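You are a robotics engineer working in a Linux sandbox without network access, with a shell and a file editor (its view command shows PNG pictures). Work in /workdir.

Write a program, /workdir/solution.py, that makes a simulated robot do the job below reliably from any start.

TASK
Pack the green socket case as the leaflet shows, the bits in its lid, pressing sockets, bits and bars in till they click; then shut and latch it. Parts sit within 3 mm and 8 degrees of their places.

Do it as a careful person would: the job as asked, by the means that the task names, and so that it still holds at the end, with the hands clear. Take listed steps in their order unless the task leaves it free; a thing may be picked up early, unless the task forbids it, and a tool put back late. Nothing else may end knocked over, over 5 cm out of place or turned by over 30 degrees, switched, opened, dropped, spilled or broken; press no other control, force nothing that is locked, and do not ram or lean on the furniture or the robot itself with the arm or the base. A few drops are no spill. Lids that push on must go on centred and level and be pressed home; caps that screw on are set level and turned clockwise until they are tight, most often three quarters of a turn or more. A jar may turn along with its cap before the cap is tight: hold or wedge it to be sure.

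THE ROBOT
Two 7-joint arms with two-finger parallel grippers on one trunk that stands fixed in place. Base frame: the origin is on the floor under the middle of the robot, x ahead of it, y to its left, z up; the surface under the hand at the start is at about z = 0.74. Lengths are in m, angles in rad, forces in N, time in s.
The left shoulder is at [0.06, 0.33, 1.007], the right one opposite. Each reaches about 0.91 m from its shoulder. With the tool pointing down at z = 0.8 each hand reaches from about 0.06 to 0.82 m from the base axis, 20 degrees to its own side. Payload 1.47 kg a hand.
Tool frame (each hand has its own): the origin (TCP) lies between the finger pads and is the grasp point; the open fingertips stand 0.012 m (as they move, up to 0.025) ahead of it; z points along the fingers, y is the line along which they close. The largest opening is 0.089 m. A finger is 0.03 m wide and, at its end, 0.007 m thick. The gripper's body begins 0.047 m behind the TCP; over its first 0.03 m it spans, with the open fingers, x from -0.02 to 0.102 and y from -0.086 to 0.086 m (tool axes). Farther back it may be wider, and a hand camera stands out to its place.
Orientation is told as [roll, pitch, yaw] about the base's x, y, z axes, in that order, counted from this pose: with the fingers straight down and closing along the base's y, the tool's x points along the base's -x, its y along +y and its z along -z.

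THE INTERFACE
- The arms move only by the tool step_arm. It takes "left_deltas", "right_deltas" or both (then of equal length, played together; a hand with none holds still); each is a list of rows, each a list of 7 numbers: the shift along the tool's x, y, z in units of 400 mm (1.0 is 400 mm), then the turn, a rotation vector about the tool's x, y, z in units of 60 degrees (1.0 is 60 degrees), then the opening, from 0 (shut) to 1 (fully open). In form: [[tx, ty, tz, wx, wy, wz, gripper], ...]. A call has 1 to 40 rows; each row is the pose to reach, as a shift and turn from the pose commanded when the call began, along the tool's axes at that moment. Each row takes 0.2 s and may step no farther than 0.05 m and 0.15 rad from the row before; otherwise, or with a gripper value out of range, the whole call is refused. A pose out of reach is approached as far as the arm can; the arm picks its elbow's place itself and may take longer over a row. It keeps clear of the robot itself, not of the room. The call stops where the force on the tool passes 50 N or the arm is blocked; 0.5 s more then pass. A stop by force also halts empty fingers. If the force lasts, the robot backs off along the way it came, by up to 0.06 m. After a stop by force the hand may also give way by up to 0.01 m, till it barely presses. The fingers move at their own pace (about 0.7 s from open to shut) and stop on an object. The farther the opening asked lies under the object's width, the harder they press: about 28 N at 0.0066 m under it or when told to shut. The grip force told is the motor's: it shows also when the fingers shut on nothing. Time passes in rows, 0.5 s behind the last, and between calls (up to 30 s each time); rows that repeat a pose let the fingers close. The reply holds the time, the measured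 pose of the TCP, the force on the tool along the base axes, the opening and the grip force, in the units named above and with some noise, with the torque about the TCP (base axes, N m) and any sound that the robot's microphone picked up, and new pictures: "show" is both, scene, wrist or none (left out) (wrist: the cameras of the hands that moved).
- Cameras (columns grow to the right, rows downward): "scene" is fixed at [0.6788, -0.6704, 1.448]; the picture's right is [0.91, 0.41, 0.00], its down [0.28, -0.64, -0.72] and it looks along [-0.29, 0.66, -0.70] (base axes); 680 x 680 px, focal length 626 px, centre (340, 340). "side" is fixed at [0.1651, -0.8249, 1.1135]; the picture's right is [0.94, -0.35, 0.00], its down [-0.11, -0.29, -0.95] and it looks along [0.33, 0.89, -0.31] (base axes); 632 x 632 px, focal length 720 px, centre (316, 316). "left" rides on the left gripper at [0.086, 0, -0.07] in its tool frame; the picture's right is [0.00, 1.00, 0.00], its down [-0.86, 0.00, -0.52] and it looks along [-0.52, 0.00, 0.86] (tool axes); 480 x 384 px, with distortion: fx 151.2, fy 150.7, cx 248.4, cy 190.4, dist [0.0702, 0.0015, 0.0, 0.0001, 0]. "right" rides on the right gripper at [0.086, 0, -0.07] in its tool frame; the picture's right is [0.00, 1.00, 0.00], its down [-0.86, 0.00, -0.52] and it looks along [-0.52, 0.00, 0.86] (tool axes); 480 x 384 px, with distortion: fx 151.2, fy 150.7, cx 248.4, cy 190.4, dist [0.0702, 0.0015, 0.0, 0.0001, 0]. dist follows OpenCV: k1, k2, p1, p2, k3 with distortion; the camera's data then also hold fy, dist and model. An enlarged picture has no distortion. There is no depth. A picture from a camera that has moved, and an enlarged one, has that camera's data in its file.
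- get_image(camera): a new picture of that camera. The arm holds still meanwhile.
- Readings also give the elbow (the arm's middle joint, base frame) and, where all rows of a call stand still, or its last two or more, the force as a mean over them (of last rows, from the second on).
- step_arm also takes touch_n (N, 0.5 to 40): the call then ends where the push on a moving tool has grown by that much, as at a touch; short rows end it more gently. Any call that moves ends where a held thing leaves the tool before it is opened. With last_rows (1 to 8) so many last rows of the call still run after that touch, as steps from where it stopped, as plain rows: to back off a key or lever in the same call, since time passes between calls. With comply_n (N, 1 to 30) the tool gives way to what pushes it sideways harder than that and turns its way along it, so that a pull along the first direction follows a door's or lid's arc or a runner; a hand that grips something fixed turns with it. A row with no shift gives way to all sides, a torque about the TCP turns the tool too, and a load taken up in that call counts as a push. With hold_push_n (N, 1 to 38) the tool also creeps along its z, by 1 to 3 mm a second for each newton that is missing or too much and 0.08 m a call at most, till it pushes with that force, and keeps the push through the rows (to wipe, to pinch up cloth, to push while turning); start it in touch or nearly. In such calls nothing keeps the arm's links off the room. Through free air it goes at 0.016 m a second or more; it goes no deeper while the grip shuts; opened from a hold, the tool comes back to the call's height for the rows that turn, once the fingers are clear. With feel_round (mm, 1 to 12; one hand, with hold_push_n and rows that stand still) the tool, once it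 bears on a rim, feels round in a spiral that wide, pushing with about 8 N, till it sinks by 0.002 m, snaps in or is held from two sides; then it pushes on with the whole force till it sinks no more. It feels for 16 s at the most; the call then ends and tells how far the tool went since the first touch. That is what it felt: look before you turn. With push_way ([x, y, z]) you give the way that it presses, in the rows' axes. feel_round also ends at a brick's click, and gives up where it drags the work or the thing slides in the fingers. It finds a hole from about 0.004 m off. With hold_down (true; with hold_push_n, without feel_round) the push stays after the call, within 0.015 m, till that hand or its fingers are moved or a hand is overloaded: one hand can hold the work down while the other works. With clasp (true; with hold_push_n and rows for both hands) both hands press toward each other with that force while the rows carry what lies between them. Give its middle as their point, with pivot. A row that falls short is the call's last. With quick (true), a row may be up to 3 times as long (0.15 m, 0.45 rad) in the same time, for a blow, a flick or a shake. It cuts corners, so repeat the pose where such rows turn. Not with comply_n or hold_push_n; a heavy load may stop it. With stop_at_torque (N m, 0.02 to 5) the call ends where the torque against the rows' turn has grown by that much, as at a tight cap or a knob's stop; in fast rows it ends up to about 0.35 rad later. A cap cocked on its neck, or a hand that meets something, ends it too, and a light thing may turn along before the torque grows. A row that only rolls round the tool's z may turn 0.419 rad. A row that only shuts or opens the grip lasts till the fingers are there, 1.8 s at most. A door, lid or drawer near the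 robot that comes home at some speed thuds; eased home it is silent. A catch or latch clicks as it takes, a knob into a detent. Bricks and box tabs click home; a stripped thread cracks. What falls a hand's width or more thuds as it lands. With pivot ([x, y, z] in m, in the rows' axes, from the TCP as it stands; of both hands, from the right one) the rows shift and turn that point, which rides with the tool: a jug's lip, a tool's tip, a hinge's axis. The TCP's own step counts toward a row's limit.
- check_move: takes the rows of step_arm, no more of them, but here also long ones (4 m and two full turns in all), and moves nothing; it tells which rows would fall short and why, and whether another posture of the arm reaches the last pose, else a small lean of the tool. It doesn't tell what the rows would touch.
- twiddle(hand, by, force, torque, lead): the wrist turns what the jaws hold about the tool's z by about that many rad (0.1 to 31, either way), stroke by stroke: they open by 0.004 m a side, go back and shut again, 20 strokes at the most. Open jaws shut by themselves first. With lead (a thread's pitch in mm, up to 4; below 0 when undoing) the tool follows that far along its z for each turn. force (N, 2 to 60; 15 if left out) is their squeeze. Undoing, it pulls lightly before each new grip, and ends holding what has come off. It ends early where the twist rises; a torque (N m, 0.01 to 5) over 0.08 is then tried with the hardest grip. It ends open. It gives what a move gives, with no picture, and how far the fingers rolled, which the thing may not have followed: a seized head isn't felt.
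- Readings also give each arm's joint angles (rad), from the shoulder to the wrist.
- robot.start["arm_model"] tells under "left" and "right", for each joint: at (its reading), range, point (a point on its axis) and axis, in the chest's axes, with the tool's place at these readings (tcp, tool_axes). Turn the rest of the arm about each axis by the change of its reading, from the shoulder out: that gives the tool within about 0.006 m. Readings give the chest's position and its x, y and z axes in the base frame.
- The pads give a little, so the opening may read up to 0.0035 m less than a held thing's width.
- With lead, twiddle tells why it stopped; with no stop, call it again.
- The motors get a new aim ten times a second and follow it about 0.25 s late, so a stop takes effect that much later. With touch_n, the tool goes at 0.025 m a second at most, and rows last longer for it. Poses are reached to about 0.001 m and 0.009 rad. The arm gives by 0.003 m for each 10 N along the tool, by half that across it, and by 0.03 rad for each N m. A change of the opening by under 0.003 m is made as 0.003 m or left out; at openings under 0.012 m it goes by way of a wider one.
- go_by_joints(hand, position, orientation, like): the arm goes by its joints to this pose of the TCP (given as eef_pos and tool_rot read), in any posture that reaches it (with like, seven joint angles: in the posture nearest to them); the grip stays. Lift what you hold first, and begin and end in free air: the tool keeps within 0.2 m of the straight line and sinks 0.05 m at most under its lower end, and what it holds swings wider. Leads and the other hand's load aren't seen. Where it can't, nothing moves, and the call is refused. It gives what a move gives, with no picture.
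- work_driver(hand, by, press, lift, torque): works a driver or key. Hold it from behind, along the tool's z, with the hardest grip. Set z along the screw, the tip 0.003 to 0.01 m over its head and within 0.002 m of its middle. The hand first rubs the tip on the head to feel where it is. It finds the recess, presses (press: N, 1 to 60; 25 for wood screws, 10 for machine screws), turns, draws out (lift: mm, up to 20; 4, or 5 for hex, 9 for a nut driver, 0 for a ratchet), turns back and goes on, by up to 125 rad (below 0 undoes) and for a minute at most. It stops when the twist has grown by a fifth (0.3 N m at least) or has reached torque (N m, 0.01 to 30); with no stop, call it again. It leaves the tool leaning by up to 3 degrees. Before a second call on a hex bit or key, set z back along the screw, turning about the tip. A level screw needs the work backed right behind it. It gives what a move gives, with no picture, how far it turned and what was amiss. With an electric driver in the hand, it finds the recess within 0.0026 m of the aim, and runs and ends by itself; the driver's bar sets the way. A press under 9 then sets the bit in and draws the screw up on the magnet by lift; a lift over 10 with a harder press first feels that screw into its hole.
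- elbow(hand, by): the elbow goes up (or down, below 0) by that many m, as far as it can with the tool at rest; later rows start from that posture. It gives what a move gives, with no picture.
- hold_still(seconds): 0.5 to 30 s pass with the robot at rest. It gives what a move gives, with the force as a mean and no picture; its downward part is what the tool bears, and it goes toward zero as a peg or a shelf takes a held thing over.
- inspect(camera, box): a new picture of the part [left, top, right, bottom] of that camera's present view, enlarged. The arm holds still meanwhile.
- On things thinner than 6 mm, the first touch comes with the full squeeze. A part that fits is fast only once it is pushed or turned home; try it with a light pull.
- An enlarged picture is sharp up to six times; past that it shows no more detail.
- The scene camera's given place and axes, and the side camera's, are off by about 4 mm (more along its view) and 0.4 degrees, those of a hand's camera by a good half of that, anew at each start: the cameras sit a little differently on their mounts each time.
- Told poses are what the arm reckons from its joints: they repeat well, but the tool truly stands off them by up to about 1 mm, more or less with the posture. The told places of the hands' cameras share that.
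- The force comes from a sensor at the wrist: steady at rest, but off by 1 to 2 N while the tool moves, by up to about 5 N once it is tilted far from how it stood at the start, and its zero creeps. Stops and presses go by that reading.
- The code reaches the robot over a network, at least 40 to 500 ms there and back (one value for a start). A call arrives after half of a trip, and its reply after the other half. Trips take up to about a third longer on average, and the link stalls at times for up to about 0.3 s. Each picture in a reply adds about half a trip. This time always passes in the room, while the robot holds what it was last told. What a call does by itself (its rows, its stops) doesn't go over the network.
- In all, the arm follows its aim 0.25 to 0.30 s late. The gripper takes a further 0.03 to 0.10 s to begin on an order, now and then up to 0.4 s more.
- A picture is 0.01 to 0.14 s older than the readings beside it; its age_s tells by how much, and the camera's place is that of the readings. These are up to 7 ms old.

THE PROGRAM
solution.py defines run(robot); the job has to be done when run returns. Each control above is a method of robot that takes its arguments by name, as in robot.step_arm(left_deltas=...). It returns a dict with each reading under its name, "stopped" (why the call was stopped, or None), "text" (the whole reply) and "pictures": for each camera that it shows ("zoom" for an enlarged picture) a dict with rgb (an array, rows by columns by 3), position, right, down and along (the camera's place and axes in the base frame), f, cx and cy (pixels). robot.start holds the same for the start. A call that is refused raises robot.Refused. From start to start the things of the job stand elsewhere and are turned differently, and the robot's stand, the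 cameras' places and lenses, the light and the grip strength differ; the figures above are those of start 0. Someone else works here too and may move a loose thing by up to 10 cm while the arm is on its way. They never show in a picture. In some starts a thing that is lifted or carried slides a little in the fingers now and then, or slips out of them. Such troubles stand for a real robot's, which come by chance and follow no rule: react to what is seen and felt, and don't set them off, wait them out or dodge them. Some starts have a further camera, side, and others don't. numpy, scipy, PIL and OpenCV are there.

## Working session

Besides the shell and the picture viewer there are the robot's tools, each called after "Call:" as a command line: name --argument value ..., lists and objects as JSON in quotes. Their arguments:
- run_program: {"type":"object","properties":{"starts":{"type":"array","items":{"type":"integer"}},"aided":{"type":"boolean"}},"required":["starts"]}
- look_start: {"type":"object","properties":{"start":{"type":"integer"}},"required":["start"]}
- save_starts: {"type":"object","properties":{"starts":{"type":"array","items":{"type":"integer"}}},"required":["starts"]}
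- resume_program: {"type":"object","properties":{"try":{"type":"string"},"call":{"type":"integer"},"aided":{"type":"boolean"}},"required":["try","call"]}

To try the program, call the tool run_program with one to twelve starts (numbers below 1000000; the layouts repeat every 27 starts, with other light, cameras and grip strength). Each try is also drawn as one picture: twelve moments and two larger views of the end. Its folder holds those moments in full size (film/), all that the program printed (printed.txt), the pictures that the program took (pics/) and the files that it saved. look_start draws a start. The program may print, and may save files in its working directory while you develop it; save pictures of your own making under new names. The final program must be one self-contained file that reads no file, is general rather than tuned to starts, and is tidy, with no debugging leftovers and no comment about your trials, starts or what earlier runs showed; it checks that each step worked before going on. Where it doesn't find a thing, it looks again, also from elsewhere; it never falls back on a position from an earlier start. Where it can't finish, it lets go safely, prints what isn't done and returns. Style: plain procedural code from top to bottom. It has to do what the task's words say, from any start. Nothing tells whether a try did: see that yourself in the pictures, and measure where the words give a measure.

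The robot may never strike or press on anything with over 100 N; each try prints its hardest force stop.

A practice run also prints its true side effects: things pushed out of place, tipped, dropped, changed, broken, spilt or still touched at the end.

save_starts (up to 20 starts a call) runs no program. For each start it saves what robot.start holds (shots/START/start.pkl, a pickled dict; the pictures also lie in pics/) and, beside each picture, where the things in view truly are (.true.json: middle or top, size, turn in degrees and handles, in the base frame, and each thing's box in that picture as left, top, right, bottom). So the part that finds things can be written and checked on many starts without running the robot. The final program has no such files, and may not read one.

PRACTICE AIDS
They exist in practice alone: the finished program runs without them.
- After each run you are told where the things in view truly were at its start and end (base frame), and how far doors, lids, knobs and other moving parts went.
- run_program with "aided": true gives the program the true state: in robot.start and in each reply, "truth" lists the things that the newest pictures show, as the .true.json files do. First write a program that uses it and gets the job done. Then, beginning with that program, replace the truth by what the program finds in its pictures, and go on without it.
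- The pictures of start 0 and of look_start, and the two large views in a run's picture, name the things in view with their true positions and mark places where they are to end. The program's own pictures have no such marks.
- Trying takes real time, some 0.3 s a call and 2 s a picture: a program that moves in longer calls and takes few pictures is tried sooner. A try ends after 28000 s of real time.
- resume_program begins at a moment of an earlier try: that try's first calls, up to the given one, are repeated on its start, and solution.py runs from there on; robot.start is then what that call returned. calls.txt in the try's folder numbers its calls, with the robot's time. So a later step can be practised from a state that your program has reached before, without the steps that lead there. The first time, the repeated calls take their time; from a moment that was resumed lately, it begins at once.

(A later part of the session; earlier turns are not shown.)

```bash
cd /workdir && cat src/50_clear.py src/55_looking.py
```

```text
# ---------------------------------------------------------------- keeping clear

TRAVEL_HEIGHT = TABLE + 0.095


def gripper_balls(opening):
    """The gripper as balls: x, y, z and radius in the tool's frame."""
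    tip, half = tip_reach(opening) / MM, opening / MM / 2
    outline = [(x, tip) for x in range(-12, 13, 6)] + [(x, tip - back) for x in (-16, 16) for back in (3, 11, 20, 30)]
    balls = [(x, half + y, z, 0) for x, z in outline for y in (0, 6.2)]
    balls += [(x, half + 13, tip - back, 0) for x in (-8, 0, 8) for back in (9, 19, 30)]
    balls += [(0, half + 18, tip - 48, 15), (0, 36 + 0.72 * half, -45, 20), (4, 25, -75, 32), (88, 10, -80, 15),
              (100, 10, -84, 15)]
    balls += [(x, -y, z, radius) for x, y, z, radius in balls]
    balls += [(0, 0, -125, 50), (-40, 0, -100, 22), (55, 0, -105, 18), (0, 0, -185, 50), (0, 0, -250, 65)]
    return np.array(balls) * MM


def part_balls(part, hold):
    radius = part["width"] / 2
    end = part["length"] / 2 - 0.7 * radius
    axis = np.linspace((-end, 0, 0), (end, 0, 0), int(end / 0.006) + 2)
    return np.hstack([apply(hold, axis), np.full((len(axis), 1), radius)])


def block(pose, low, high, is_round=False):
    """A box, or a cylinder along x, between two corners in mm."""
    low, high = np.multiply(low, MM), np.multiply(high, MM)
    return inverse(pose @ shift(*(low + high) / 2)), (high - low) / 2, is_round


def room_blocks(job):
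    room = job["room"]
    blocks = [block(shift(room["wall"], 0, TABLE), (0, -2000, 0), (300, 2000, 2000))]
    if room["leaflet"]:
        foot = shift(*room["leaflet"], TABLE)
        blocks.append(block(foot @ turn(y=15 * DEG), (-3, -600, -50), (200, 8, 380)))
    for hand in HANDS:
        shoulder = apply(job[hand]["chest"], job[hand]["model"]["point"][0])
        blocks.append(block(shift(*shoulder[:2], TABLE), (-70, -70, 0), (70, 70, 200)))
    return blocks


def case_blocks(case):
    """The latch flap, the walls and floors, the pegs, and the clips for bars, ratchet and bits."""
    boxes = [((232, -23, 0), (263, 23, 36)), ((232, -95, 0), (239, 95, 27)), ((-79, -23, 0), (-75, 23, 16)),
             ((-75, -136, 0), (-69, 136, 27)), ((69, -136, 0), (87, 136, 29)), ((225, -136, 0), (232, 136, 27)),
             ((-75, 130, 0), (232, 136, 27)), ((-75, -136, 0), (232, -130, 27)), ((-75, -136, 0), (232, 136, 4)),
             ((-66, 61, 0), (-28, 99, 14)), ((-61, -97.5, 0), (-33, -87.5, 19))]
    boxes += [((42.5, y - 4.5, 0), (51.5, y + 4.5, 14)) for y in PEGS]
    boxes += [((-14, y - 5, 0), (8, y + 5, 19)) for y in (112.5, -9, -55, -100.5)]
    boxes += [((127, y - 12, 0), (139, y + 12, 20)) for y in BIT_CLIPS]
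    return [block(case, low, high) for low, high in boxes]


def part_blocks(parts):
    halves = [np.array([part["length"], part["width"], part["width"]]) / MM / 2 for part in parts]
    return [block(part["pose"], -half, half, True) for part, half in zip(parts, halves) if part["pose"] is not None]


def obstacles(job, without=None):
    others = [part for part in job["parts"] if part is not without]
    return room_blocks(job) + case_blocks(job["case"]) + part_blocks(others)


def distance_to(blocks, points):
    nearest = np.full(points.shape[:-1], 1.0)
    for to_block, half, is_round in blocks:
        local = np.abs(apply(to_block, points))
        if is_round:
            local[..., 1], local[..., 2] = np.hypot(local[..., 1], local[..., 2]), 0
        outside = local - half
        nearest = np.minimum(nearest, norm(np.maximum(outside, 0)) + np.minimum(outside.max(-1), 0))
    return nearest


def clearance(blocks, poses, balls):
    """For each tool pose, the least room round the balls. The table's height is well known, so its room counts more."""
    points = balls[:, :3] @ poses[:, :3, :3].transpose(0, 2, 1) + poses[:, None, :3, 3]
    over_table = 4 * (points[..., 2] - balls[:, 3] - TABLE)
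    return np.minimum(distance_to(blocks, points) - balls[:, 3], over_table).min(1)


def raised(poses, height=TRAVEL_HEIGHT):
    poses = np.array(poses)
    poses[..., 2, 3] = np.maximum(poses[..., 2, 3], height)
    return poses


def reach(job, hand, poses):
    """The joints' slack at the poses and at travel height over them."""
    joints, error, _ = easy_postures(job[hand], np.concatenate([poses, raised(poses)]))
    return slack(job[hand], joints, error).reshape(2, -1).min(0)


def strain(room, joint_slack, least_room):
    """The cost of poses with that much room and slack."""
    cost = 0.25 * np.maximum(6 - room / MM, 0) ** 1.5 + 25 * np.maximum(0.45 - joint_slack, 0) ** 2
    return np.where((room > least_room) & (joint_slack > 0.05), cost, np.inf)


def route(job, hand, goal, balls):
    """Rows from where the hand is to the goal, at travel height and clear of the wall and the leaflet."""
    arm = job[hand]
    start, end = raised(arm["aim"]), raised(goal)
    drawn_in = [shift(min(job["room"]["wall"] - 0.33 - pose[0, 3], 0)) @ pose for pose in (start, end)]
    roomy = [moved_to(pose, (0.42, 0.22 * side_of(hand), pose[2, 3] + 0.03)) for pose in (start, end)]
    options = []
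    for (a, b), winding in itertools.product([(start, end), drawn_in, roomy], (0, 1, -1)):
        stages = [(arm["aim"], start, 0), (start, a, 0), (a, b, winding), (b, end, 0)]
        rows = [row for one, other, turns in stages if max(gap(one, other)) > 1e-4
                for row in line(one, other, 0.03, turns)] or [end]
        joints, error, _ = easy_postures(arm, np.array(rows))
        wrist = np.abs(np.diff([arm["joints"][6], *joints[:, 6]])).max()
        merit = min(slack(arm, joints, error).min(), 10 * clearance(room_blocks(job), np.array(rows), balls).min())
        options.append((merit - (wrist > 3), rows))
        if options[-1][0] > 0.05:
            break
    return max(options, key=lambda option: option[0])[1]


def swing(job, hand, goal):
    """Take the empty hand over the goal by its joints, into an easy posture, if the way is free."""
    arm = job[hand]
    height = TRAVEL_HEIGHT + 0.03
    goal = raised(goal, height)
    joints = easy_postures(arm, goal[None])[0][0]
    if gap(arm["aim"], goal)[0] < 0.15 and np.abs(joints - arm["joints"])[:6].max() < 0.5:
        return
    if arm["aim"][2, 3] < height:
        play(job, hand, line(arm["aim"], raised(arm["aim"], height)))
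    way = forward(arm, np.linspace(arm["joints"], joints, 16))[0]
    if "room" in job and clearance(room_blocks(job), way, gripper_balls(arm["opening"])).min() < 0.015:
        return
    angles = Rotation.from_matrix((goal @ DOWN)[:3, :3]).as_euler("xyz")
    try:
        reply = job["robot"].go_by_joints(hand=hand, position=goal[:3, 3].tolist(), orientation=angles.tolist(),
                                          like=joints.tolist())
    except job["robot"].Refused as refusal:
        log("refused", refusal)  #dev
        return
    note_readings(job, reply)
    listen(job, reply)
    arm["aim"] = arm["pose"] if reply["stopped"] else goal
    log_move(job, hand, reply, 0, {})  #dev


def follow(job, hand, poses, opening=None):
    stopped = play(job, hand, poses, opening)
    if stopped:
        raise Setback(f"the {hand} hand was stopped: {stopped}")


def glide(job, hand, goal, opening=None, pace=0.03):
    """A straight move through free air."""
    follow(job, hand, line(job[hand]["aim"], goal, pace), opening)


def travel(job, hand, goal, opening=None):
    """Bring the hand, and what it holds, to travel height over the goal."""
    arm = job[hand]
    balls = gripper_balls(arm["opening"])
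    if arm["part"]:
        balls = np.vstack([balls, part_balls(arm["part"], arm["hold"])])
    else:
        swing(job, hand, goal)
    arm["parked"] = False
    follow(job, hand, route(job, hand, goal, balls), opening)


def settle(job, hand, goal):
    """Go to the goal and take out what the arm stands off it."""
    arm = job[hand]
    glide(job, hand, goal, pace=0.015)
    for _ in range(3):
        if norm((goal - arm["pose"])[:2, 3]) < 0.7 * MM:
            break
        arm["aim"] = moved_to(goal, (0.6 * goal + 0.4 * arm["pose"])[:3, 3])
        glide(job, hand, goal)


def feel(job, hand, goal, force):
    """Go slowly toward the goal; tells whether something was touched."""
    return bool(play(job, hand, line(job[hand]["aim"], goal, 0.003), touch_n=force))


def side_of(hand):
    return 1 if hand == "left" else -1


def other(hand):
    return HANDS[1 - HANDS.index(hand)]


def park(job, hand):
    if not job[hand]["parked"]:
        goal = tool_pose((0.3, 0.5 * side_of(hand), TABLE + 0.29), 2.3 * side_of(hand))
        fly(job, hand, goal)
        job[hand]["parked"] = True


def fly(job, hand, goal, opening=None):
    """Bring the empty hand to a pose high over the table."""
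    if "room" in job:
        travel(job, hand, goal, opening)
    else:
        swing(job, hand, goal)
        glide(job, hand, goal, opening)
    job[hand]["parked"] = False


# ---------------------------------------------------------------- looking

def calibrate(job, hand):
    """Find how the camera sits on its mount from where it sees the fingers."""
    arm = job[hand]
    view = photograph(job, hand, apply(arm["pose"], box_corners((-16, -42, 0), (16, 42, 28))))
    fingers, score = fit([view], finger_model(view["width"]), [view["tool"]] * 8, (3, 3, 3, 0, 0, 0), view["tool"])
    if score > 0.55:
        arm["mount errors"].append(arm["mount_error"] - (inverse(view["tool"]) @ fingers)[:3, 3])
        arm["mount_error"] = np.mean(arm["mount errors"], axis=0)
    log("calibrate", hand, fmt(arm["mount_error"]), "%.2f" % score)  #dev


def place_case(job, pose):
    job["case"] = pose
    for part in job["parts"]:
        if part["seated"]:
            part["pose"] = pose @ part["seat"]


def look_round(job):
    """Pictures of the whole table, from other places each time."""
    aside = [(0, 0), (0.05, -0.05), (-0.06, 0.04)][job["surveys"] % 3]
    job["surveys"] += 1
    views = []
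    for hand in HANDS:
        park(job, other(hand))
        for y in np.array([0.14, 0.42]) * side_of(hand):
            station = tool_pose((0, 0, TABLE + 0.28), side_of(hand) * 90 * DEG, (0, 10 * DEG))
            station[:2, 3] = (0.52 + aside[0], y + side_of(hand) * aside[1]) - (station @ job[hand]["mount"])[:2, 3]
            fly(job, hand, station, 0.06)
            for tile in itertools.product((0.33, 0.55, 0.77), (y - 0.07, y + 0.07), [TABLE]):
                views.append(photograph(job, hand, tile + box_corners((-125, -85, 0), (125, 85, 0))))
            before = job[hand]["mount_error"]
            calibrate(job, hand)
            for view in views[-6:]:
                view["camera"][:3, 3] += view["tool"][:3, :3] @ (job[hand]["mount_error"] - before)
    dump(job, "survey", views=views)  #dev
    return views


def survey(job):
    """Look over the whole table and find the case and the loose parts."""
    views = look_round(job)
    if "room" not in job:
        job["room"] = find_room(views)
    case = find_case(job, views)
    job["shut"] = case is None
    if case is None and all(part["seated"] for part in job["parts"]):
        case = find_shut_case(views)
    if case is None:
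        raise Setback("the case is not in view")
    place_case(job, case)
    find_parts(job, views)
    job["stale"] = False
    log("survey", fmt(case[:3, 3]), [part["name"] for part in job["parts"] if part["pose"] is None])  #dev


def held_solids(arm):
    return [part_solid(arm["part"], arm["pose"] @ arm["hold"], 3)] if arm["part"] else []


def measure_case(job, hand, spot, points):
    """Fit the open case round a spot of it to a picture of those of its points; tells whether it fits."""
    view = photograph(job, hand, apply(job["case"], points))
    model = placed(case_model(job["parts"]), inverse(shift(*spot)))
    hinge = apply(job["case"], box_corners((70, -136, 5), (86, 136, 27)))
    hidden = [hinge, *held_solids(job[hand]), *finger_solids(view)]
    guess = shift(z=TABLE - job["case"][2, 3]) @ job["case"] @ shift(*spot)
    pose, score = fit([view], model, [guess] * 4, (2, 2, 0.7, 0, 0, 0.7), hidden=hidden, rounds=10)
    log("case", fmt((pose - guess)[:3, 3]), "%.1f deg %.2f" % (rotation_vector(pose @ inverse(guess))[2] / DEG, score))  #dev
    dump(job, "case", view=view, name="case", pose=pose @ shift(*-np.asarray(spot)), score=score, hidden=hidden)  #dev
    if score > 0.46:
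        place_case(job, pose @ inverse(shift(*spot)))
    return score > 0.46


def track_case(job, hand, spot, radius):
    """Measure the open case anew: close by, failing that as a whole, failing that after a search."""
    close_by = np.vstack([ring(spot, radius), ring((0.1, spot[1], 0), 0.025)])
    whole = ring((0.08, 0.5 * spot[1], 0), 0.15)
    if measure_case(job, hand, spot, close_by) or measure_case(job, hand, spot, whole):
        return
    job["stale"] = True
    around = [photograph(job, hand, ring(point, 0.13)) for point in ring(apply(job["case"], (0.1, 0, 0)), 0.11, 4)]
    found = find_case(job, around, held_solids(job[hand]))
    if found is not None:
        place_case(job, found)
    if found is None or not measure_case(job, hand, spot, whole):
        raise Setback("the case is not where it was")


def shows_other_colour(job, view, part, pose):
    """Whether the band at that pose clearly has the colour of another part of about the same shape."""
    model = part["model"]
    on_band = model[(model[:, 10] == LAYERS.index(part["colour"])) & (model[:, 11] > 0)]
    points, _, shown, _ = aspect(view, clear_pixels(view, finger_solids(view)), on_band, pose[None])
    if shown.sum() < 8:
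        return False
    pixels = pixel_index(view, project(view, apply(pose, points[shown]))[0])
    hue, saturation, _ = np.float32(layer(view, "hsv").reshape(-1, 3)[pixels]).T
    off = {name: np.where(saturation > 0.25, np.abs((hue - middle + 180) % 360 - 180), 180)
           for name, (middle, _, _) in HUES.items()}
    off["white"] = np.full(len(hue), 25 if part["colour"] == "white" or saturation.max() < 0.2 else 180)
    alike = [each for each in job["parts"]
             if each["kind"] == part["kind"] and abs(each["width"] - part["width"]) < 4 * MM]
    return any(np.mean(off[each["colour"]] + 10 < np.minimum(off[part["colour"]], 45)) > 0.35 for each in alike)


def sight_part(job, hand, part):
    """Measure a loose part anew from close by; from two places if it lies in the case or is seen end on."""
    around, over = part_solid(part, part["pose"], 22), job[hand]["aim"]
    views = [photograph(job, hand, around)]
    end_on = abs(unit((views[0]["camera"] - part["pose"])[:3, 3]) @ part["pose"][:3, 0]) > np.cos(20 * DEG)
    if end_on or lies_in(job["case"], part["pose"][:3, 3]):
        asides = np.array([over @ shift(y=0.06), over @ shift(y=-0.06)])
        room = clearance(room_blocks(job), asides, gripper_balls(job[hand]["opening"]))
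        glide(job, hand, asides[np.minimum(10 * room, reach(job, hand, asides)).argmax()])
        views.append(photograph(job, hand, around))
        glide(job, hand, over)
    pose, score = fit_loose(job, views, part, colour_spot(part))
    log("sight", part["name"], fmt((pose - part["pose"])[:3, 3]), "%.1f deg %.2f" % (skew(pose, part["pose"]) / DEG, score))  #dev
    dump(job, "sight", view=views[0], views=views[1:], name=part["name"], pose=pose, score=score)  #dev
    if score < 0.47 or shows_other_colour(job, views[-1], part, pose):
        part["not at"].append(part["pose"][:3, 3])
        part["pose"] = None
        raise Setback(f"the {part['name']} is not where it was")
    part["pose"] = pose


def sight_held(job, hand):
    """Measure how the part sits between the fingers."""
    arm = job[hand]
    part = arm["part"]
    view = photograph(job, hand, part_solid(part, arm["pose"] @ arm["hold"], 10))
    hidden = finger_solids(view) if part["kind"] in ("bar", "ratchet") else ()
    model = part["model"][part["model"][:, 11] > 0] if part["kind"] == "bar" else part["model"]
    guess = view["tool"] @ arm["hold"]
    pose, score = fit([view], model, [guess] * 4, (1.5, 0.3, 0.3, 0.3, 1, 1), view["tool"], hidden)
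    if gap(pose, guess)[0] > 1.5 * MM or score < 0.6:
        slid, better = fit([view], model, [guess] * 24, (4, 0.3, 4, 0.3, 8, 1), view["tool"], hidden, 16)
        if better > score + 0.04:
            pose, score = slid, better
    log("held", part["name"], fmt((inverse(view["tool"]) @ pose - arm["hold"])[:3, 3]), "%.1f deg %.2f" % (skew(pose, guess) / DEG, score))  #dev
    dump(job, "held", view=view, name=part["name"], pose=pose, score=score)  #dev
    if score < 0.4:
        raise Setback(f"the {part['name']} does not sit in the fingers as it should")
    arm["hold"] = inverse(view["tool"]) @ pose
```

```bash
cd /workdir && cat src/60_planning.py src/70_handling.py src/75_seating.py
```

```text
# ---------------------------------------------------------------- choosing grips and stops on the way

def skew(a, b):
    """The angle between the axes of two poses of a part."""
    return np.arccos(np.clip(a[:3, 0] @ b[:3, 0], -1, 1))


def carried(tool, part_pose, goal):
    """The tool's pose after the least turn and the shift that bring the part from its pose to the goal."""
    axis = unit(np.cross(part_pose[:3, 0], goal[:3, 0]))
    return shift(*goal[:3, 3]) @ turn(*axis * skew(part_pose, goal)) @ shift(*-part_pose[:3, 3]) @ tool


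def grip_styles(part, pose):
    """Ways to take the part: yaws, roll and lean, where on the part (along, up) and on the pad (x, behind the tip),
    the width between the pads, and a cost, which is 0 for the grip that can seat it. In mm and degrees."""
    kind, width, length, both_ways = part["kind"], part["width"] / MM, part["length"] / MM, (0, 180)
    if is_upright(pose):
        all_round = range(0, 360, 15)
        return [(all_round, 0, lean, 0, 6, x, back, width, cost) for lean, x, back, cost in
                [(0, 0, 1, 0 if pose[2, 0] > 0 else 0.1), (25, -4, 3, 0.5), (-25, 4, 3, 0.5),
                 (55, 6.5, 3.5, 1), (-35, -8.5, 3.5, 1)]]
    if kind == "ratchet":
        return [(both_ways, roll, lean, along, -4, x, 4 if roll else 6.5, 13, cost) for roll, lean, along, x, cost in
                [(0, 0, -10, 0, 0), (0, 0, -30, 0, 1), (0, 25, -14, -8, 1), (0, -25, -14, 8, 1),
                 (12, 0, -10, 0, 1.2), (-12, 0, -10, 0, 1.2)]]
    if kind == "bar":
        width, places = 12, (-6, -25, 15) if length > 100 else (5,)
    else:
        places = (1.5, -9, -20, -28) if kind == "bit" else (0, 6, -6, 12, -12, 20, -20)
    styles = [(both_ways, roll, 0, along, 0, 0, 3.5 if roll else 5 - (kind == "bar"), width,
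               0 if kind != "socket" and along == places[0] and not roll else 0.1 + abs(along) / 30 + abs(roll) / 12)
              for along in places for roll in (0, 11, -11)]
    places = {"socket": (0, 6, -6), "bit": (-10, -17), "bar": places}[kind]
    styles += [(both_ways, roll, lean, along, 0, x, 3.5 - (kind == "bar") - bool(roll), width, 0.3 + abs(roll) / 8)
               for along in places for roll in (0, 11, -11)
               for lean, x in [(20, -7), (-20, 7), (35, -7), (-35, 6.5), (55, -8.5)]]
    if length < 80:
        styles += [((90, 270), 0, lean, 0, 0, x, back, length, 1.5) for lean, x, back in
                   [(0, 0, 5), (0, 10, 5), (0, -10, 5), (25, -10, 4), (-25, 10, 4), (45, -10, 4)]]
    return styles


def usable_grips(job, part, pose, least_room):
    """The grips on the part at that pose for which there is room and reach, the easiest first."""
    axis = UP if is_upright(pose) else pose[:3, 0]
    level = shift(*pose[:3, 3]) @ (np.eye(4) if axis is UP else turn(z=heading(axis)) @ turn(y=-np.arcsin(axis[2])))
    grips = []
    for yaws, roll, lean, along, up, x, back, width, cost in grip_styles(part, pose):
        pad = shift(-x * MM, 0, back * MM - tip_reach(width * MM))
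        grips += [{"tool": level @ tool_pose((along * MM, 0, up * MM), yaw * DEG, (roll * DEG, 0)) @ turn(y=lean * DEG) @ pad,
                   "width": width * MM, "seats": cost == 0, "tips": abs(lean) > 30 and not roll, "cost": cost}
                  for yaw in yaws]
    tools, widths = np.array([grip["tool"] for grip in grips]), np.array([grip["width"] for grip in grips])
    blocks, margins, room = obstacles(job, part), (6 * MM, 2.5 * MM), np.zeros((2, len(grips)))
    for width, (i, margin) in itertools.product(set(widths), enumerate(margins)):
        room[i, widths == width] = np.minimum(clearance(blocks, tools[widths == width], gripper_balls(width + 2 * margin)), margin)
    failures = [sum(gap(tool, failed)[0] < 0.006 and gap(tool, failed)[1] < 0.3 for failed in part["failed grips"])
                for tool in tools]
    usable = []
    for hand in HANDS:
        costs = strain(room.max(0), reach(job, hand, tools), least_room) + 1.5 * np.square(failures)
        usable += [{**grip, "hand": hand, "opening": grip["width"] + 2 * margins[best], "cost": grip["cost"] + cost}
                   for grip, best, cost in zip(grips, room.argmax(0), costs) if cost < 12]
    return sorted(usable, key=lambda grip: grip["cost"])


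def seating_tools(job, part, tool, pose):
    """The tool poses with which a part, taken at that pose, may go into its seat."""
    seat, yaw = job["case"] @ part["seat"], heading(job["case"][:, 0])
    if part["kind"] == "socket":
        turns = [turn(z=yaw + way * 90 * DEG - yaw_and_lean(tool)[0]) for way in (1, -1)]
    else:
        turns = [turn(z=heading(seat[:, 0]) - heading(pose[:, 0]))]
    return [carried(change @ tool, change @ pose, seat) for change in turns]


def free_spots(job, part, pose):
    """Places on the cloth where the part can be put down, the handiest first."""
    low, high = job["room"]["cloth"]
    points = GRID[::8, ::8].reshape(-1, 3) + 0.01 * UP
    points = points[np.all((points > low + (0.05, 0.03, -1)) & (points < high - (0.03, 0.03, -1)), axis=1)]
    room = distance_to(obstacles(job, part), points)
    way = norm(points - pose[:3, 3]) + 1.5 * norm(points - (job["case"] @ part["seat"])[:3, 3])
    chosen = []
    for i in np.argsort(way - 6 * np.minimum(room, 0.07)):
        if room[i] > 0.03 and all(norm(points[i] - point) > 0.055 for point in chosen):
            chosen.append(points[i])
    return chosen[:16]


def ways_to_put_down(job, part, pose, grips, least_room):
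    """Grips together with a pose of the tool that puts the part down elsewhere, the easiest first."""
    blocks, places, ways = obstacles(job, part), free_spots(job, part, pose), []
    for hand, tip in itertools.product(HANDS, (0, 90, -90) if part["kind"] == "socket" else (0,)):
        fitting = 0
        for grip in grips:
            if grip["hand"] != hand or (tip and not grip["tips"]) or fitting == 2 or not places:
                continue
            tipping = turn(*grip["tool"][:3, 1] * tip * DEG)
            tool, tipped = tipping @ grip["tool"], tipping @ pose
            rest = turn(z=heading(tipped[:, 0])) @ part["rest"]
            if is_upright(tipped):
                rest = shift(z=part["length"] / 2) @ turn(y=-np.sign(tipped[2, 0]) * 90 * DEG)
            tool, balls = carried(tool, tipped, rest), gripper_balls(grip["opening"])
            if clearance([], shift(z=TABLE)[None] @ tool, balls)[0] < 0.003 or (tip and tipped[2, 0] < pose[2, 0] + 0.5):
                continue
            fitting += 1
            moves = np.array([shift(*place[:2], TABLE) @ turn(z=yaw * DEG) for place in places for yaw in range(0, 360, 30)])
            room = np.minimum(clearance(blocks, moves @ tool, balls),
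                              clearance(blocks, shift(z=0.008) @ moves @ rest, part_balls(part, np.eye(4))) - 0.008)
            costs = strain(room, reach(job, hand, moves @ tool), max(least_room, 0.002))
            costs += 0.06 * (np.arange(len(moves)) // 12) + 0.15 * norm(rotation_vector(moves))
            ways += [{**grip, "goal": move @ tool, "rest": move @ rest, "cost": grip["cost"] + cost}
                     for move, cost in zip(moves, costs) if cost < 12]
    return sorted(ways, key=lambda way: way["cost"])


def best_way(job, part, pose, stops, least_room):
    """The first move of the easiest way to seat the part with that many stops on the table, or None."""
    turns_needed = round(1 - pose[2, 0]) if part["kind"] == "socket" else 0
    grips = usable_grips(job, part, pose, least_room) if stops >= turns_needed else []
    if stops == 0:
        ways = []
        for hand in HANDS:
            direct = [{**grip, "goal": goal, "rest": None} for grip in grips if grip["seats"] and grip["hand"] == hand
                      for goal in seating_tools(job, part, grip["tool"], pose)]
            if direct:
                costs = strain(np.ones(1), reach(job, hand, np.array([way["goal"] for way in direct])), 0)
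                ways += [{**way, "cost": way["cost"] + cost + 0.15 * gap(way["tool"], way["goal"])[1]}
                         for way, cost in zip(direct, costs) if cost < 12]
        return min(ways, key=lambda way: way["cost"], default=None)
    best, tried = None, []
    for way in ways_to_put_down(job, part, pose, grips, least_room):
        if len(tried) > 40 or (best and way["cost"] + 3 * stops + 0.6 > best["cost"]):
            break
        rest = way["rest"]
        if part["kind"] == "socket" and round(1 - rest[2, 0]) >= stops:
            continue
        if all(gap(rest, before)[0] > 0.01 or skew(rest, before) > 1.2 for before in tried):
            tried.append(rest)
            onward = best_way(job, part, rest, stops - 1, least_room)
            if onward and (not best or way["cost"] + onward["cost"] + 3 < best["cost"]):
                best = {**way, "cost": way["cost"] + onward["cost"] + 3}
            tried += [rest] * (0 if stops == 1 else 8 if not onward else 20)
    return best


def next_move(job, part):
    """The grip, the hand and the goal of the part's next move."""
    for least_room in (0.7 * MM, -2.5 * MM):
        best = None
        for stops in range(4):
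            if best and best["cost"] < 3 * stops + 0.8:
                break
            way = best_way(job, part, part["pose"], stops, least_room)
            if way and (not best or way["cost"] < best["cost"]):
                best = way
        if best:
            return best
    raise Setback(f"there is no way to take the {part['name']}")


# ---------------------------------------------------------------- taking parts up and putting them down

def rise(job, hand, opening=None):
    glide(job, hand, raised(job[hand]["aim"]), opening, 0.015)


def ease_off(job, hand):
    """Take the push off without moving the tool."""
    arm = job[hand]
    play(job, hand, line(arm["aim"], moved_to(arm["aim"], arm["pose"][:3, 3]), 0.02))


def release(job, hand, margin):
    arm = job[hand]
    play(job, hand, [arm["aim"]], arm["width"] + 2 * margin)
    arm["part"] = None


def slide_clear(job, hand):
    """Draw the held part out from under the latch flap, if it lies there."""
    arm = job[hand]
    ways = np.array([shift(*way) @ arm["aim"] for far in (0, 0.008, 0.016, 0.024, 0.032) for way in ring(0, far, 8)])
    free = clearance(case_blocks(job["case"])[:2], shift(z=0.004) @ ways, part_balls(arm["part"], arm["hold"])) > -0.003
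    free &= clearance(obstacles(job, arm["part"]), ways, gripper_balls(arm["width"])) > 0
    if free.argmax() > 0:
        feel(job, hand, shift(z=0.001) @ ways[free.argmax()], 6)


def holds_fast(job, hand):
    """Whether the gripped part lies in its seat and stays there under a light pull."""
    arm = job[hand]
    pose, seat = arm["pose"] @ arm["hold"], job["case"] @ arm["part"]["seat"]
    if arm["part"]["kind"] == "ratchet" or gap(pose, seat)[0] > 0.005 or skew(pose, seat) > 12 * DEG:
        return False
    start = arm["aim"]
    feel(job, hand, shift(z=0.005) @ start, 4)
    pull = arm["idle force"][2] - arm["force"][2]
    log("pull", pull)  #dev
    if pull > 2.2:
        glide(job, hand, start, pace=0.002)
    return pull > 2.2


def squared(hold):
    """A part's pose in the tool once the pads have centred it and laid it along or across themselves."""
    x, y, z = hold[:3, 0]
    goal = shift(hold[0, 3], 0, hold[2, 3])
    goal[:3, 0] = unit(np.array((0, y, 0) if abs(y) > 0.8 else (x, 0, z)))
    return carried(hold, hold, goal)


def take(job, part, way):
    """Grip the part and lift it. Returns False if it lies otherwise than the way supposed, or is seated already."""
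    hand = way["hand"]
    arm, supposed = job[hand], part["pose"]
    park(job, other(hand))
    part["failed grips"].append(way["tool"])
    travel(job, hand, way["tool"], way["opening"])
    sight_part(job, hand, part)
    if gap(supposed, part["pose"])[0] > 0.005 or skew(supposed, part["pose"]) > 10 * DEG:
        part["failed grips"].pop()
        return False
    tool = carried(way["tool"], supposed, part["pose"])
    settle(job, hand, shift(z=0.016 if is_upright(supposed) and not way["tips"] else 0.03) @ tool)
    arm["idle force"] = arm["force"]
    if feel(job, hand, tool, 5) and arm["pose"][2, 3] > tool[2, 3] + 0.002:
        job["stale"] = True
        raise Setback(f"the fingers met something over the {part['name']}")
    play(job, hand, [arm["aim"]], 0)
    if abs(arm["width"] - way["width"]) > 0.005:
        play(job, hand, [arm["aim"]], way["opening"])
        raise Setback(f"the fingers did not close on the {part['name']}")
    arm["part"], arm["hold"] = part, squared(inverse(moved_to(tool, arm["pose"][:3, 3])) @ part["pose"])
    part["pose"] = None
    part["failed grips"].pop()
    if lies_in(job["case"], supposed[:3, 3]) and holds_fast(job, hand):
        release(job, hand, 0.002)
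        part["seated"], part["pose"] = True, job["case"] @ part["seat"]
    else:
        slide_clear(job, hand)
    rise(job, hand)
    return not part["seated"]


def put_down(job, hand, way):
    """Set the held part on the table."""
    arm = job[hand]
    part = arm["part"]
    travel(job, hand, way["goal"])
    sight_held(job, hand)
    tool = carried(way["goal"], way["goal"] @ arm["hold"], way["rest"])
    glide(job, hand, shift(z=0.03) @ tool, pace=0.015)
    feel(job, hand, shift(z=-0.003) @ tool, 3)
    log("put down at", fmt(arm["pose"][2, 3] - tool[2, 3]))  #dev
    if arm["pose"][2, 3] > tool[2, 3] + 0.006:
        job["stale"] = True
        raise Setback("something lies where the part was to be put down")
    release(job, hand, (way["opening"] - way["width"]) / 2)
    part["pose"] = way["rest"]
    rise(job, hand)


def free_hand(job, hand):
    """After a setback: lift the hand, and put down what it still holds."""
    arm = job[hand]
    play(job, hand, line(arm["aim"], raised(arm["aim"]), 0.015))
    part, tried = arm["part"], []
    if part and arm["width"] > 0.006:
        grip = {"hand": hand, "tool": arm["aim"], "width": arm["width"], "opening": arm["width"] + 0.01,
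                "tips": False, "cost": 0}
        for way in ways_to_put_down(job, part, arm["aim"] @ arm["hold"], [grip], 0):
            spot = way["rest"][:3, 3]
            if len(tried) < 4 and all(norm((spot - before)[:2]) > 0.04 for before in [grip["tool"][:3, 3], *tried]):
                tried.append(spot)
                try:
                    return put_down(job, hand, way)
                except Setback:
                    play(job, hand, line(arm["aim"], raised(arm["aim"]), 0.015))
        feel(job, hand, shift(z=-0.09) @ arm["aim"], 3)
        release(job, hand, 0.005)
        play(job, hand, line(arm["aim"], raised(arm["aim"]), 0.015))
    arm["part"] = None


def back_away(job, hand):
    """Open the fingers, draw them back and lift the hand."""
    arm = job[hand]
    if not arm["parked"]:
        ease_off(job, hand)
        play(job, hand, [arm["aim"]], max(arm["opening"], 0.022))
        play(job, hand, line(arm["aim"], arm["aim"] @ shift(z=-0.035), 0.005))
        play(job, hand, line(arm["aim"], raised(arm["aim"], TABLE + 0.13), 0.015))


# ---------------------------------------------------------------- seating parts in the case

# How far over its seat a part may first touch and still be in line with it.
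FIRST_TOUCH = {"socket": 10.5 * MM, "bar": 9.5 * MM, "ratchet": 5.5 * MM, "bit": 3 * MM}


def fingertips(arm):
    return apply(arm["pose"], (0, 0, tip_reach(0)))


def push_step(arm, direction, distance, correction):
    """The aim that pushes a little harder along the direction and takes the sideways part of the correction."""
    way = give(arm, direction) if -arm["force"] @ direction > 3 else direction
    return shift(*(distance * way + correction - direction * (correction @ direction))) @ arm["aim"]


def press_down(job, hand, most, lowest):
    """Press straight down from a touch till there is a click, the force is reached or the tool is that low."""
    arm = job[hand]
    touched = fingertips(arm)
    for _ in range(18):
        if job["clicked"] or arm["force"][2] > most or arm["pose"][2, 3] < lowest:
            break
        distance = 0.004 if arm["force"][2] < most / 3 else 0.0025
        if play(job, hand, [push_step(arm, -UP, distance, 0.7 * (touched - fingertips(arm)))]):
            break
    ease_off(job, hand)


def seat_spot(part):
    return part["seat"][:3, 3] * (1, 1, 0)


def line_up(job, hand, in_case, ahead):
    """Bring the held part just over its seat by sight. Returns the tool's pose with the part in the seat."""
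    arm = job[hand]
    part = arm["part"]
    for _ in range(5):
        track_case(job, hand, seat_spot(part), 0.07 if part["length"] < 0.07 else 0.1)
        sight_held(job, hand)
        goal = job["case"] @ in_case
        tool = carried(goal, goal @ arm["hold"], job["case"] @ shift(ahead) @ part["seat"])
        if gap(tool, goal)[0] > 0.012 or gap(tool, goal)[1] > 15 * DEG:
            raise Setback(f"the {part['name']} has slid in the fingers")
        over = shift(z=0.018) @ tool
        if gap(over, arm["pose"])[0] < 0.004:
            return tool
        if norm((over - arm["pose"])[:2, 3]) > 0.015:
            travel(job, hand, over)
        else:
            settle(job, hand, over)
    raise Setback(f"the {part['name']} does not line up with its seat")


def touch_down(job, hand, tool, start):
    """Lower the held part from that height till it touches, anew if the arm has strayed. Returns how high it is."""
    arm = job[hand]
    for _ in range(4):
        settle(job, hand, shift(z=start) @ tool)
        feel(job, hand, shift(z=-0.002) @ tool, 3)
        strayed = (arm["pose"] - tool)[:3, 3]
        log("contact", arm["part"]["name"], fmt(job["case"][:3, :3].T @ strayed))  #dev
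        if norm(strayed[:2]) < 0.7 * MM or strayed[2] < 0.007:
            break
    return strayed[2]


def sits_on_peg(job, hand):
    """Whether the held socket stands upright over its peg."""
    arm = job[hand]
    track_case(job, hand, seat_spot(arm["part"]), 0.07)
    sight_held(job, hand)
    pose, seat = arm["pose"] @ arm["hold"], job["case"] @ arm["part"]["seat"]
    log("on peg", fmt(job["case"][:3, :3].T @ (pose - seat)[:3, 3]), "%.1f deg" % (skew(pose, seat) / DEG))  #dev
    return norm((pose - seat)[:2, 3]) < 0.003 and skew(pose, seat) < 10 * DEG


def lay_in(job, hand, goal):
    """Lay the held part into its seat, or start a socket on its peg, and let go."""
    arm = job[hand]
    part, in_case = arm["part"], inverse(job["case"]) @ goal
    travel(job, hand, goal)
    for attempt in range(3):
        tool = line_up(job, hand, in_case, (0.5 + attempt) * MM if part["kind"] == "bit" else 0)
        job["clicked"] = False
        is_in = touch_down(job, hand, tool, 0.012 if part["kind"] == "socket" else 0.015) < FIRST_TOUCH[part["kind"]]
        if is_in and part["kind"] == "socket":
            press_down(job, hand, 10, tool[2, 3] + 0.004)
            is_in = job["clicked"] or sits_on_peg(job, hand)
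        if is_in and part["kind"] == "bit" and not job["clicked"]:
            to_back_stop = -(2.5 + attempt) * MM * job["case"][:3, 0]
            glide(job, hand, shift(*to_back_stop) @ arm["aim"], pace=0.001)
            ease_off(job, hand)
        if is_in:
            return release(job, hand, 0.002 if part["kind"] in ("socket", "ratchet") else 0.003)
        glide(job, hand, shift(z=0.018) @ arm["aim"], pace=0.005)
    raise Setback(f"the {part['name']} does not go into its seat")


def feel_top(job, hand, part, along, up):
    """Set the shut fingertips on that spot of the part. Returns how far it stands over its place in the seat."""
    arm = job[hand]
    x, y, _ = apply(job["case"] @ part["seat"], (along, 0, 0))
    tool = tool_pose((x, y, TABLE + part["seat"][2, 3] + up + tip_reach(0)), yaw_and_lean(arm["aim"])[0])
    glide(job, hand, raised(arm["aim"], tool[2, 3] + 0.014), pace=0.015)
    glide(job, hand, shift(z=0.014) @ tool, pace=0.015)
    play(job, hand, [arm["aim"]], 0)
    if not feel(job, hand, shift(z=-0.005) @ tool, 4):
        raise Setback(f"the {part['name']} is not under the fingers")
    log("top at", fmt(arm["pose"][2, 3] - tool[2, 3]))  #dev
    return arm["pose"][2, 3] - tool[2, 3]


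def press_home(job, hand, part):
    """Press the part down with the fingertips till it clicks, unless it stands too high to be in line."""
    end = part["length"] / 2
    spots_on = {"socket": [(0, end)], "bit": [(-0.016, 0.0086)],
                "bar": [(0, 0.006), (0.012 - end, 0.0085), (end - 0.02, 0.006)]}
    for along, up in spots_on[part["kind"]]:
        height = 0 if job["clicked"] else feel_top(job, hand, part, along, up)
        if job["clicked"] or height > (0.0095 if part["kind"] == "socket" else 0.005):
            break
        press_down(job, hand, 40, job[hand]["pose"][2, 3] - height - 0.005)
    return job["clicked"]


def rub_home(job, hand, ratchet):
    """Rub the ratchet's head round with the fingertips till it has sunk into its ring; tells whether it has."""
    for widest in (0.003, 0.004, 0.005, 0.006, None):
        height = feel_top(job, hand, ratchet, -0.0855, 0.013)
        if height < 0.0022 or widest is None:
            return height < 0.0022
        bearing_down = shift(z=-0.0025) @ job[hand]["aim"]
        spiral = [aside for radius in np.arange(0.001, widest + 1e-4, 0.001) for aside in ring(0, radius, 8)]
        play(job, hand, [shift(*aside) @ bearing_down for aside in [(0, 0), *spiral, (0, 0)]])


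def lies_in_seat(job, hand, part):
    """Whether the part is seen to lie in its seat."""
    track_case(job, hand, seat_spot(part), 0.1)
    seat = job["case"] @ part["seat"]
    view = photograph(job, hand, part_solid(part, seat, 12))
    pose, score = fit([view], part["model"], [seat] * 12, (2, 2, 0.7, 0.7, 0.7, 1.5), hidden=finger_solids(view))
    log("seated", part["name"], fmt((inverse(job["case"]) @ pose - part["seat"])[:3, 3]), "%.1f deg %.2f" % (skew(pose, seat) / DEG, score))  #dev
    dump(job, "seated", view=view, name=part["name"], pose=pose, score=score)  #dev
    return score > 0.45 and gap(pose, seat)[0] < 0.003 and skew(pose, seat) < 3 * DEG


def seat_part(job, hand, goal):
    """Lay the held part into its seat and press it home; the ratchet only lies there."""
    part = job[hand]["part"]
    lay_in(job, hand, goal)
    part["pose"] = job["case"] @ part["seat"]
    part["seated"] = rub_home(job, hand, part) if part["kind"] == "ratchet" else press_home(job, hand, part)
    rise(job, hand)
    log("=====", part["name"], "clicked", part["seated"])  #dev
    if not part["seated"]:
        raise Setback(f"the {part['name']} has not gone home")
```

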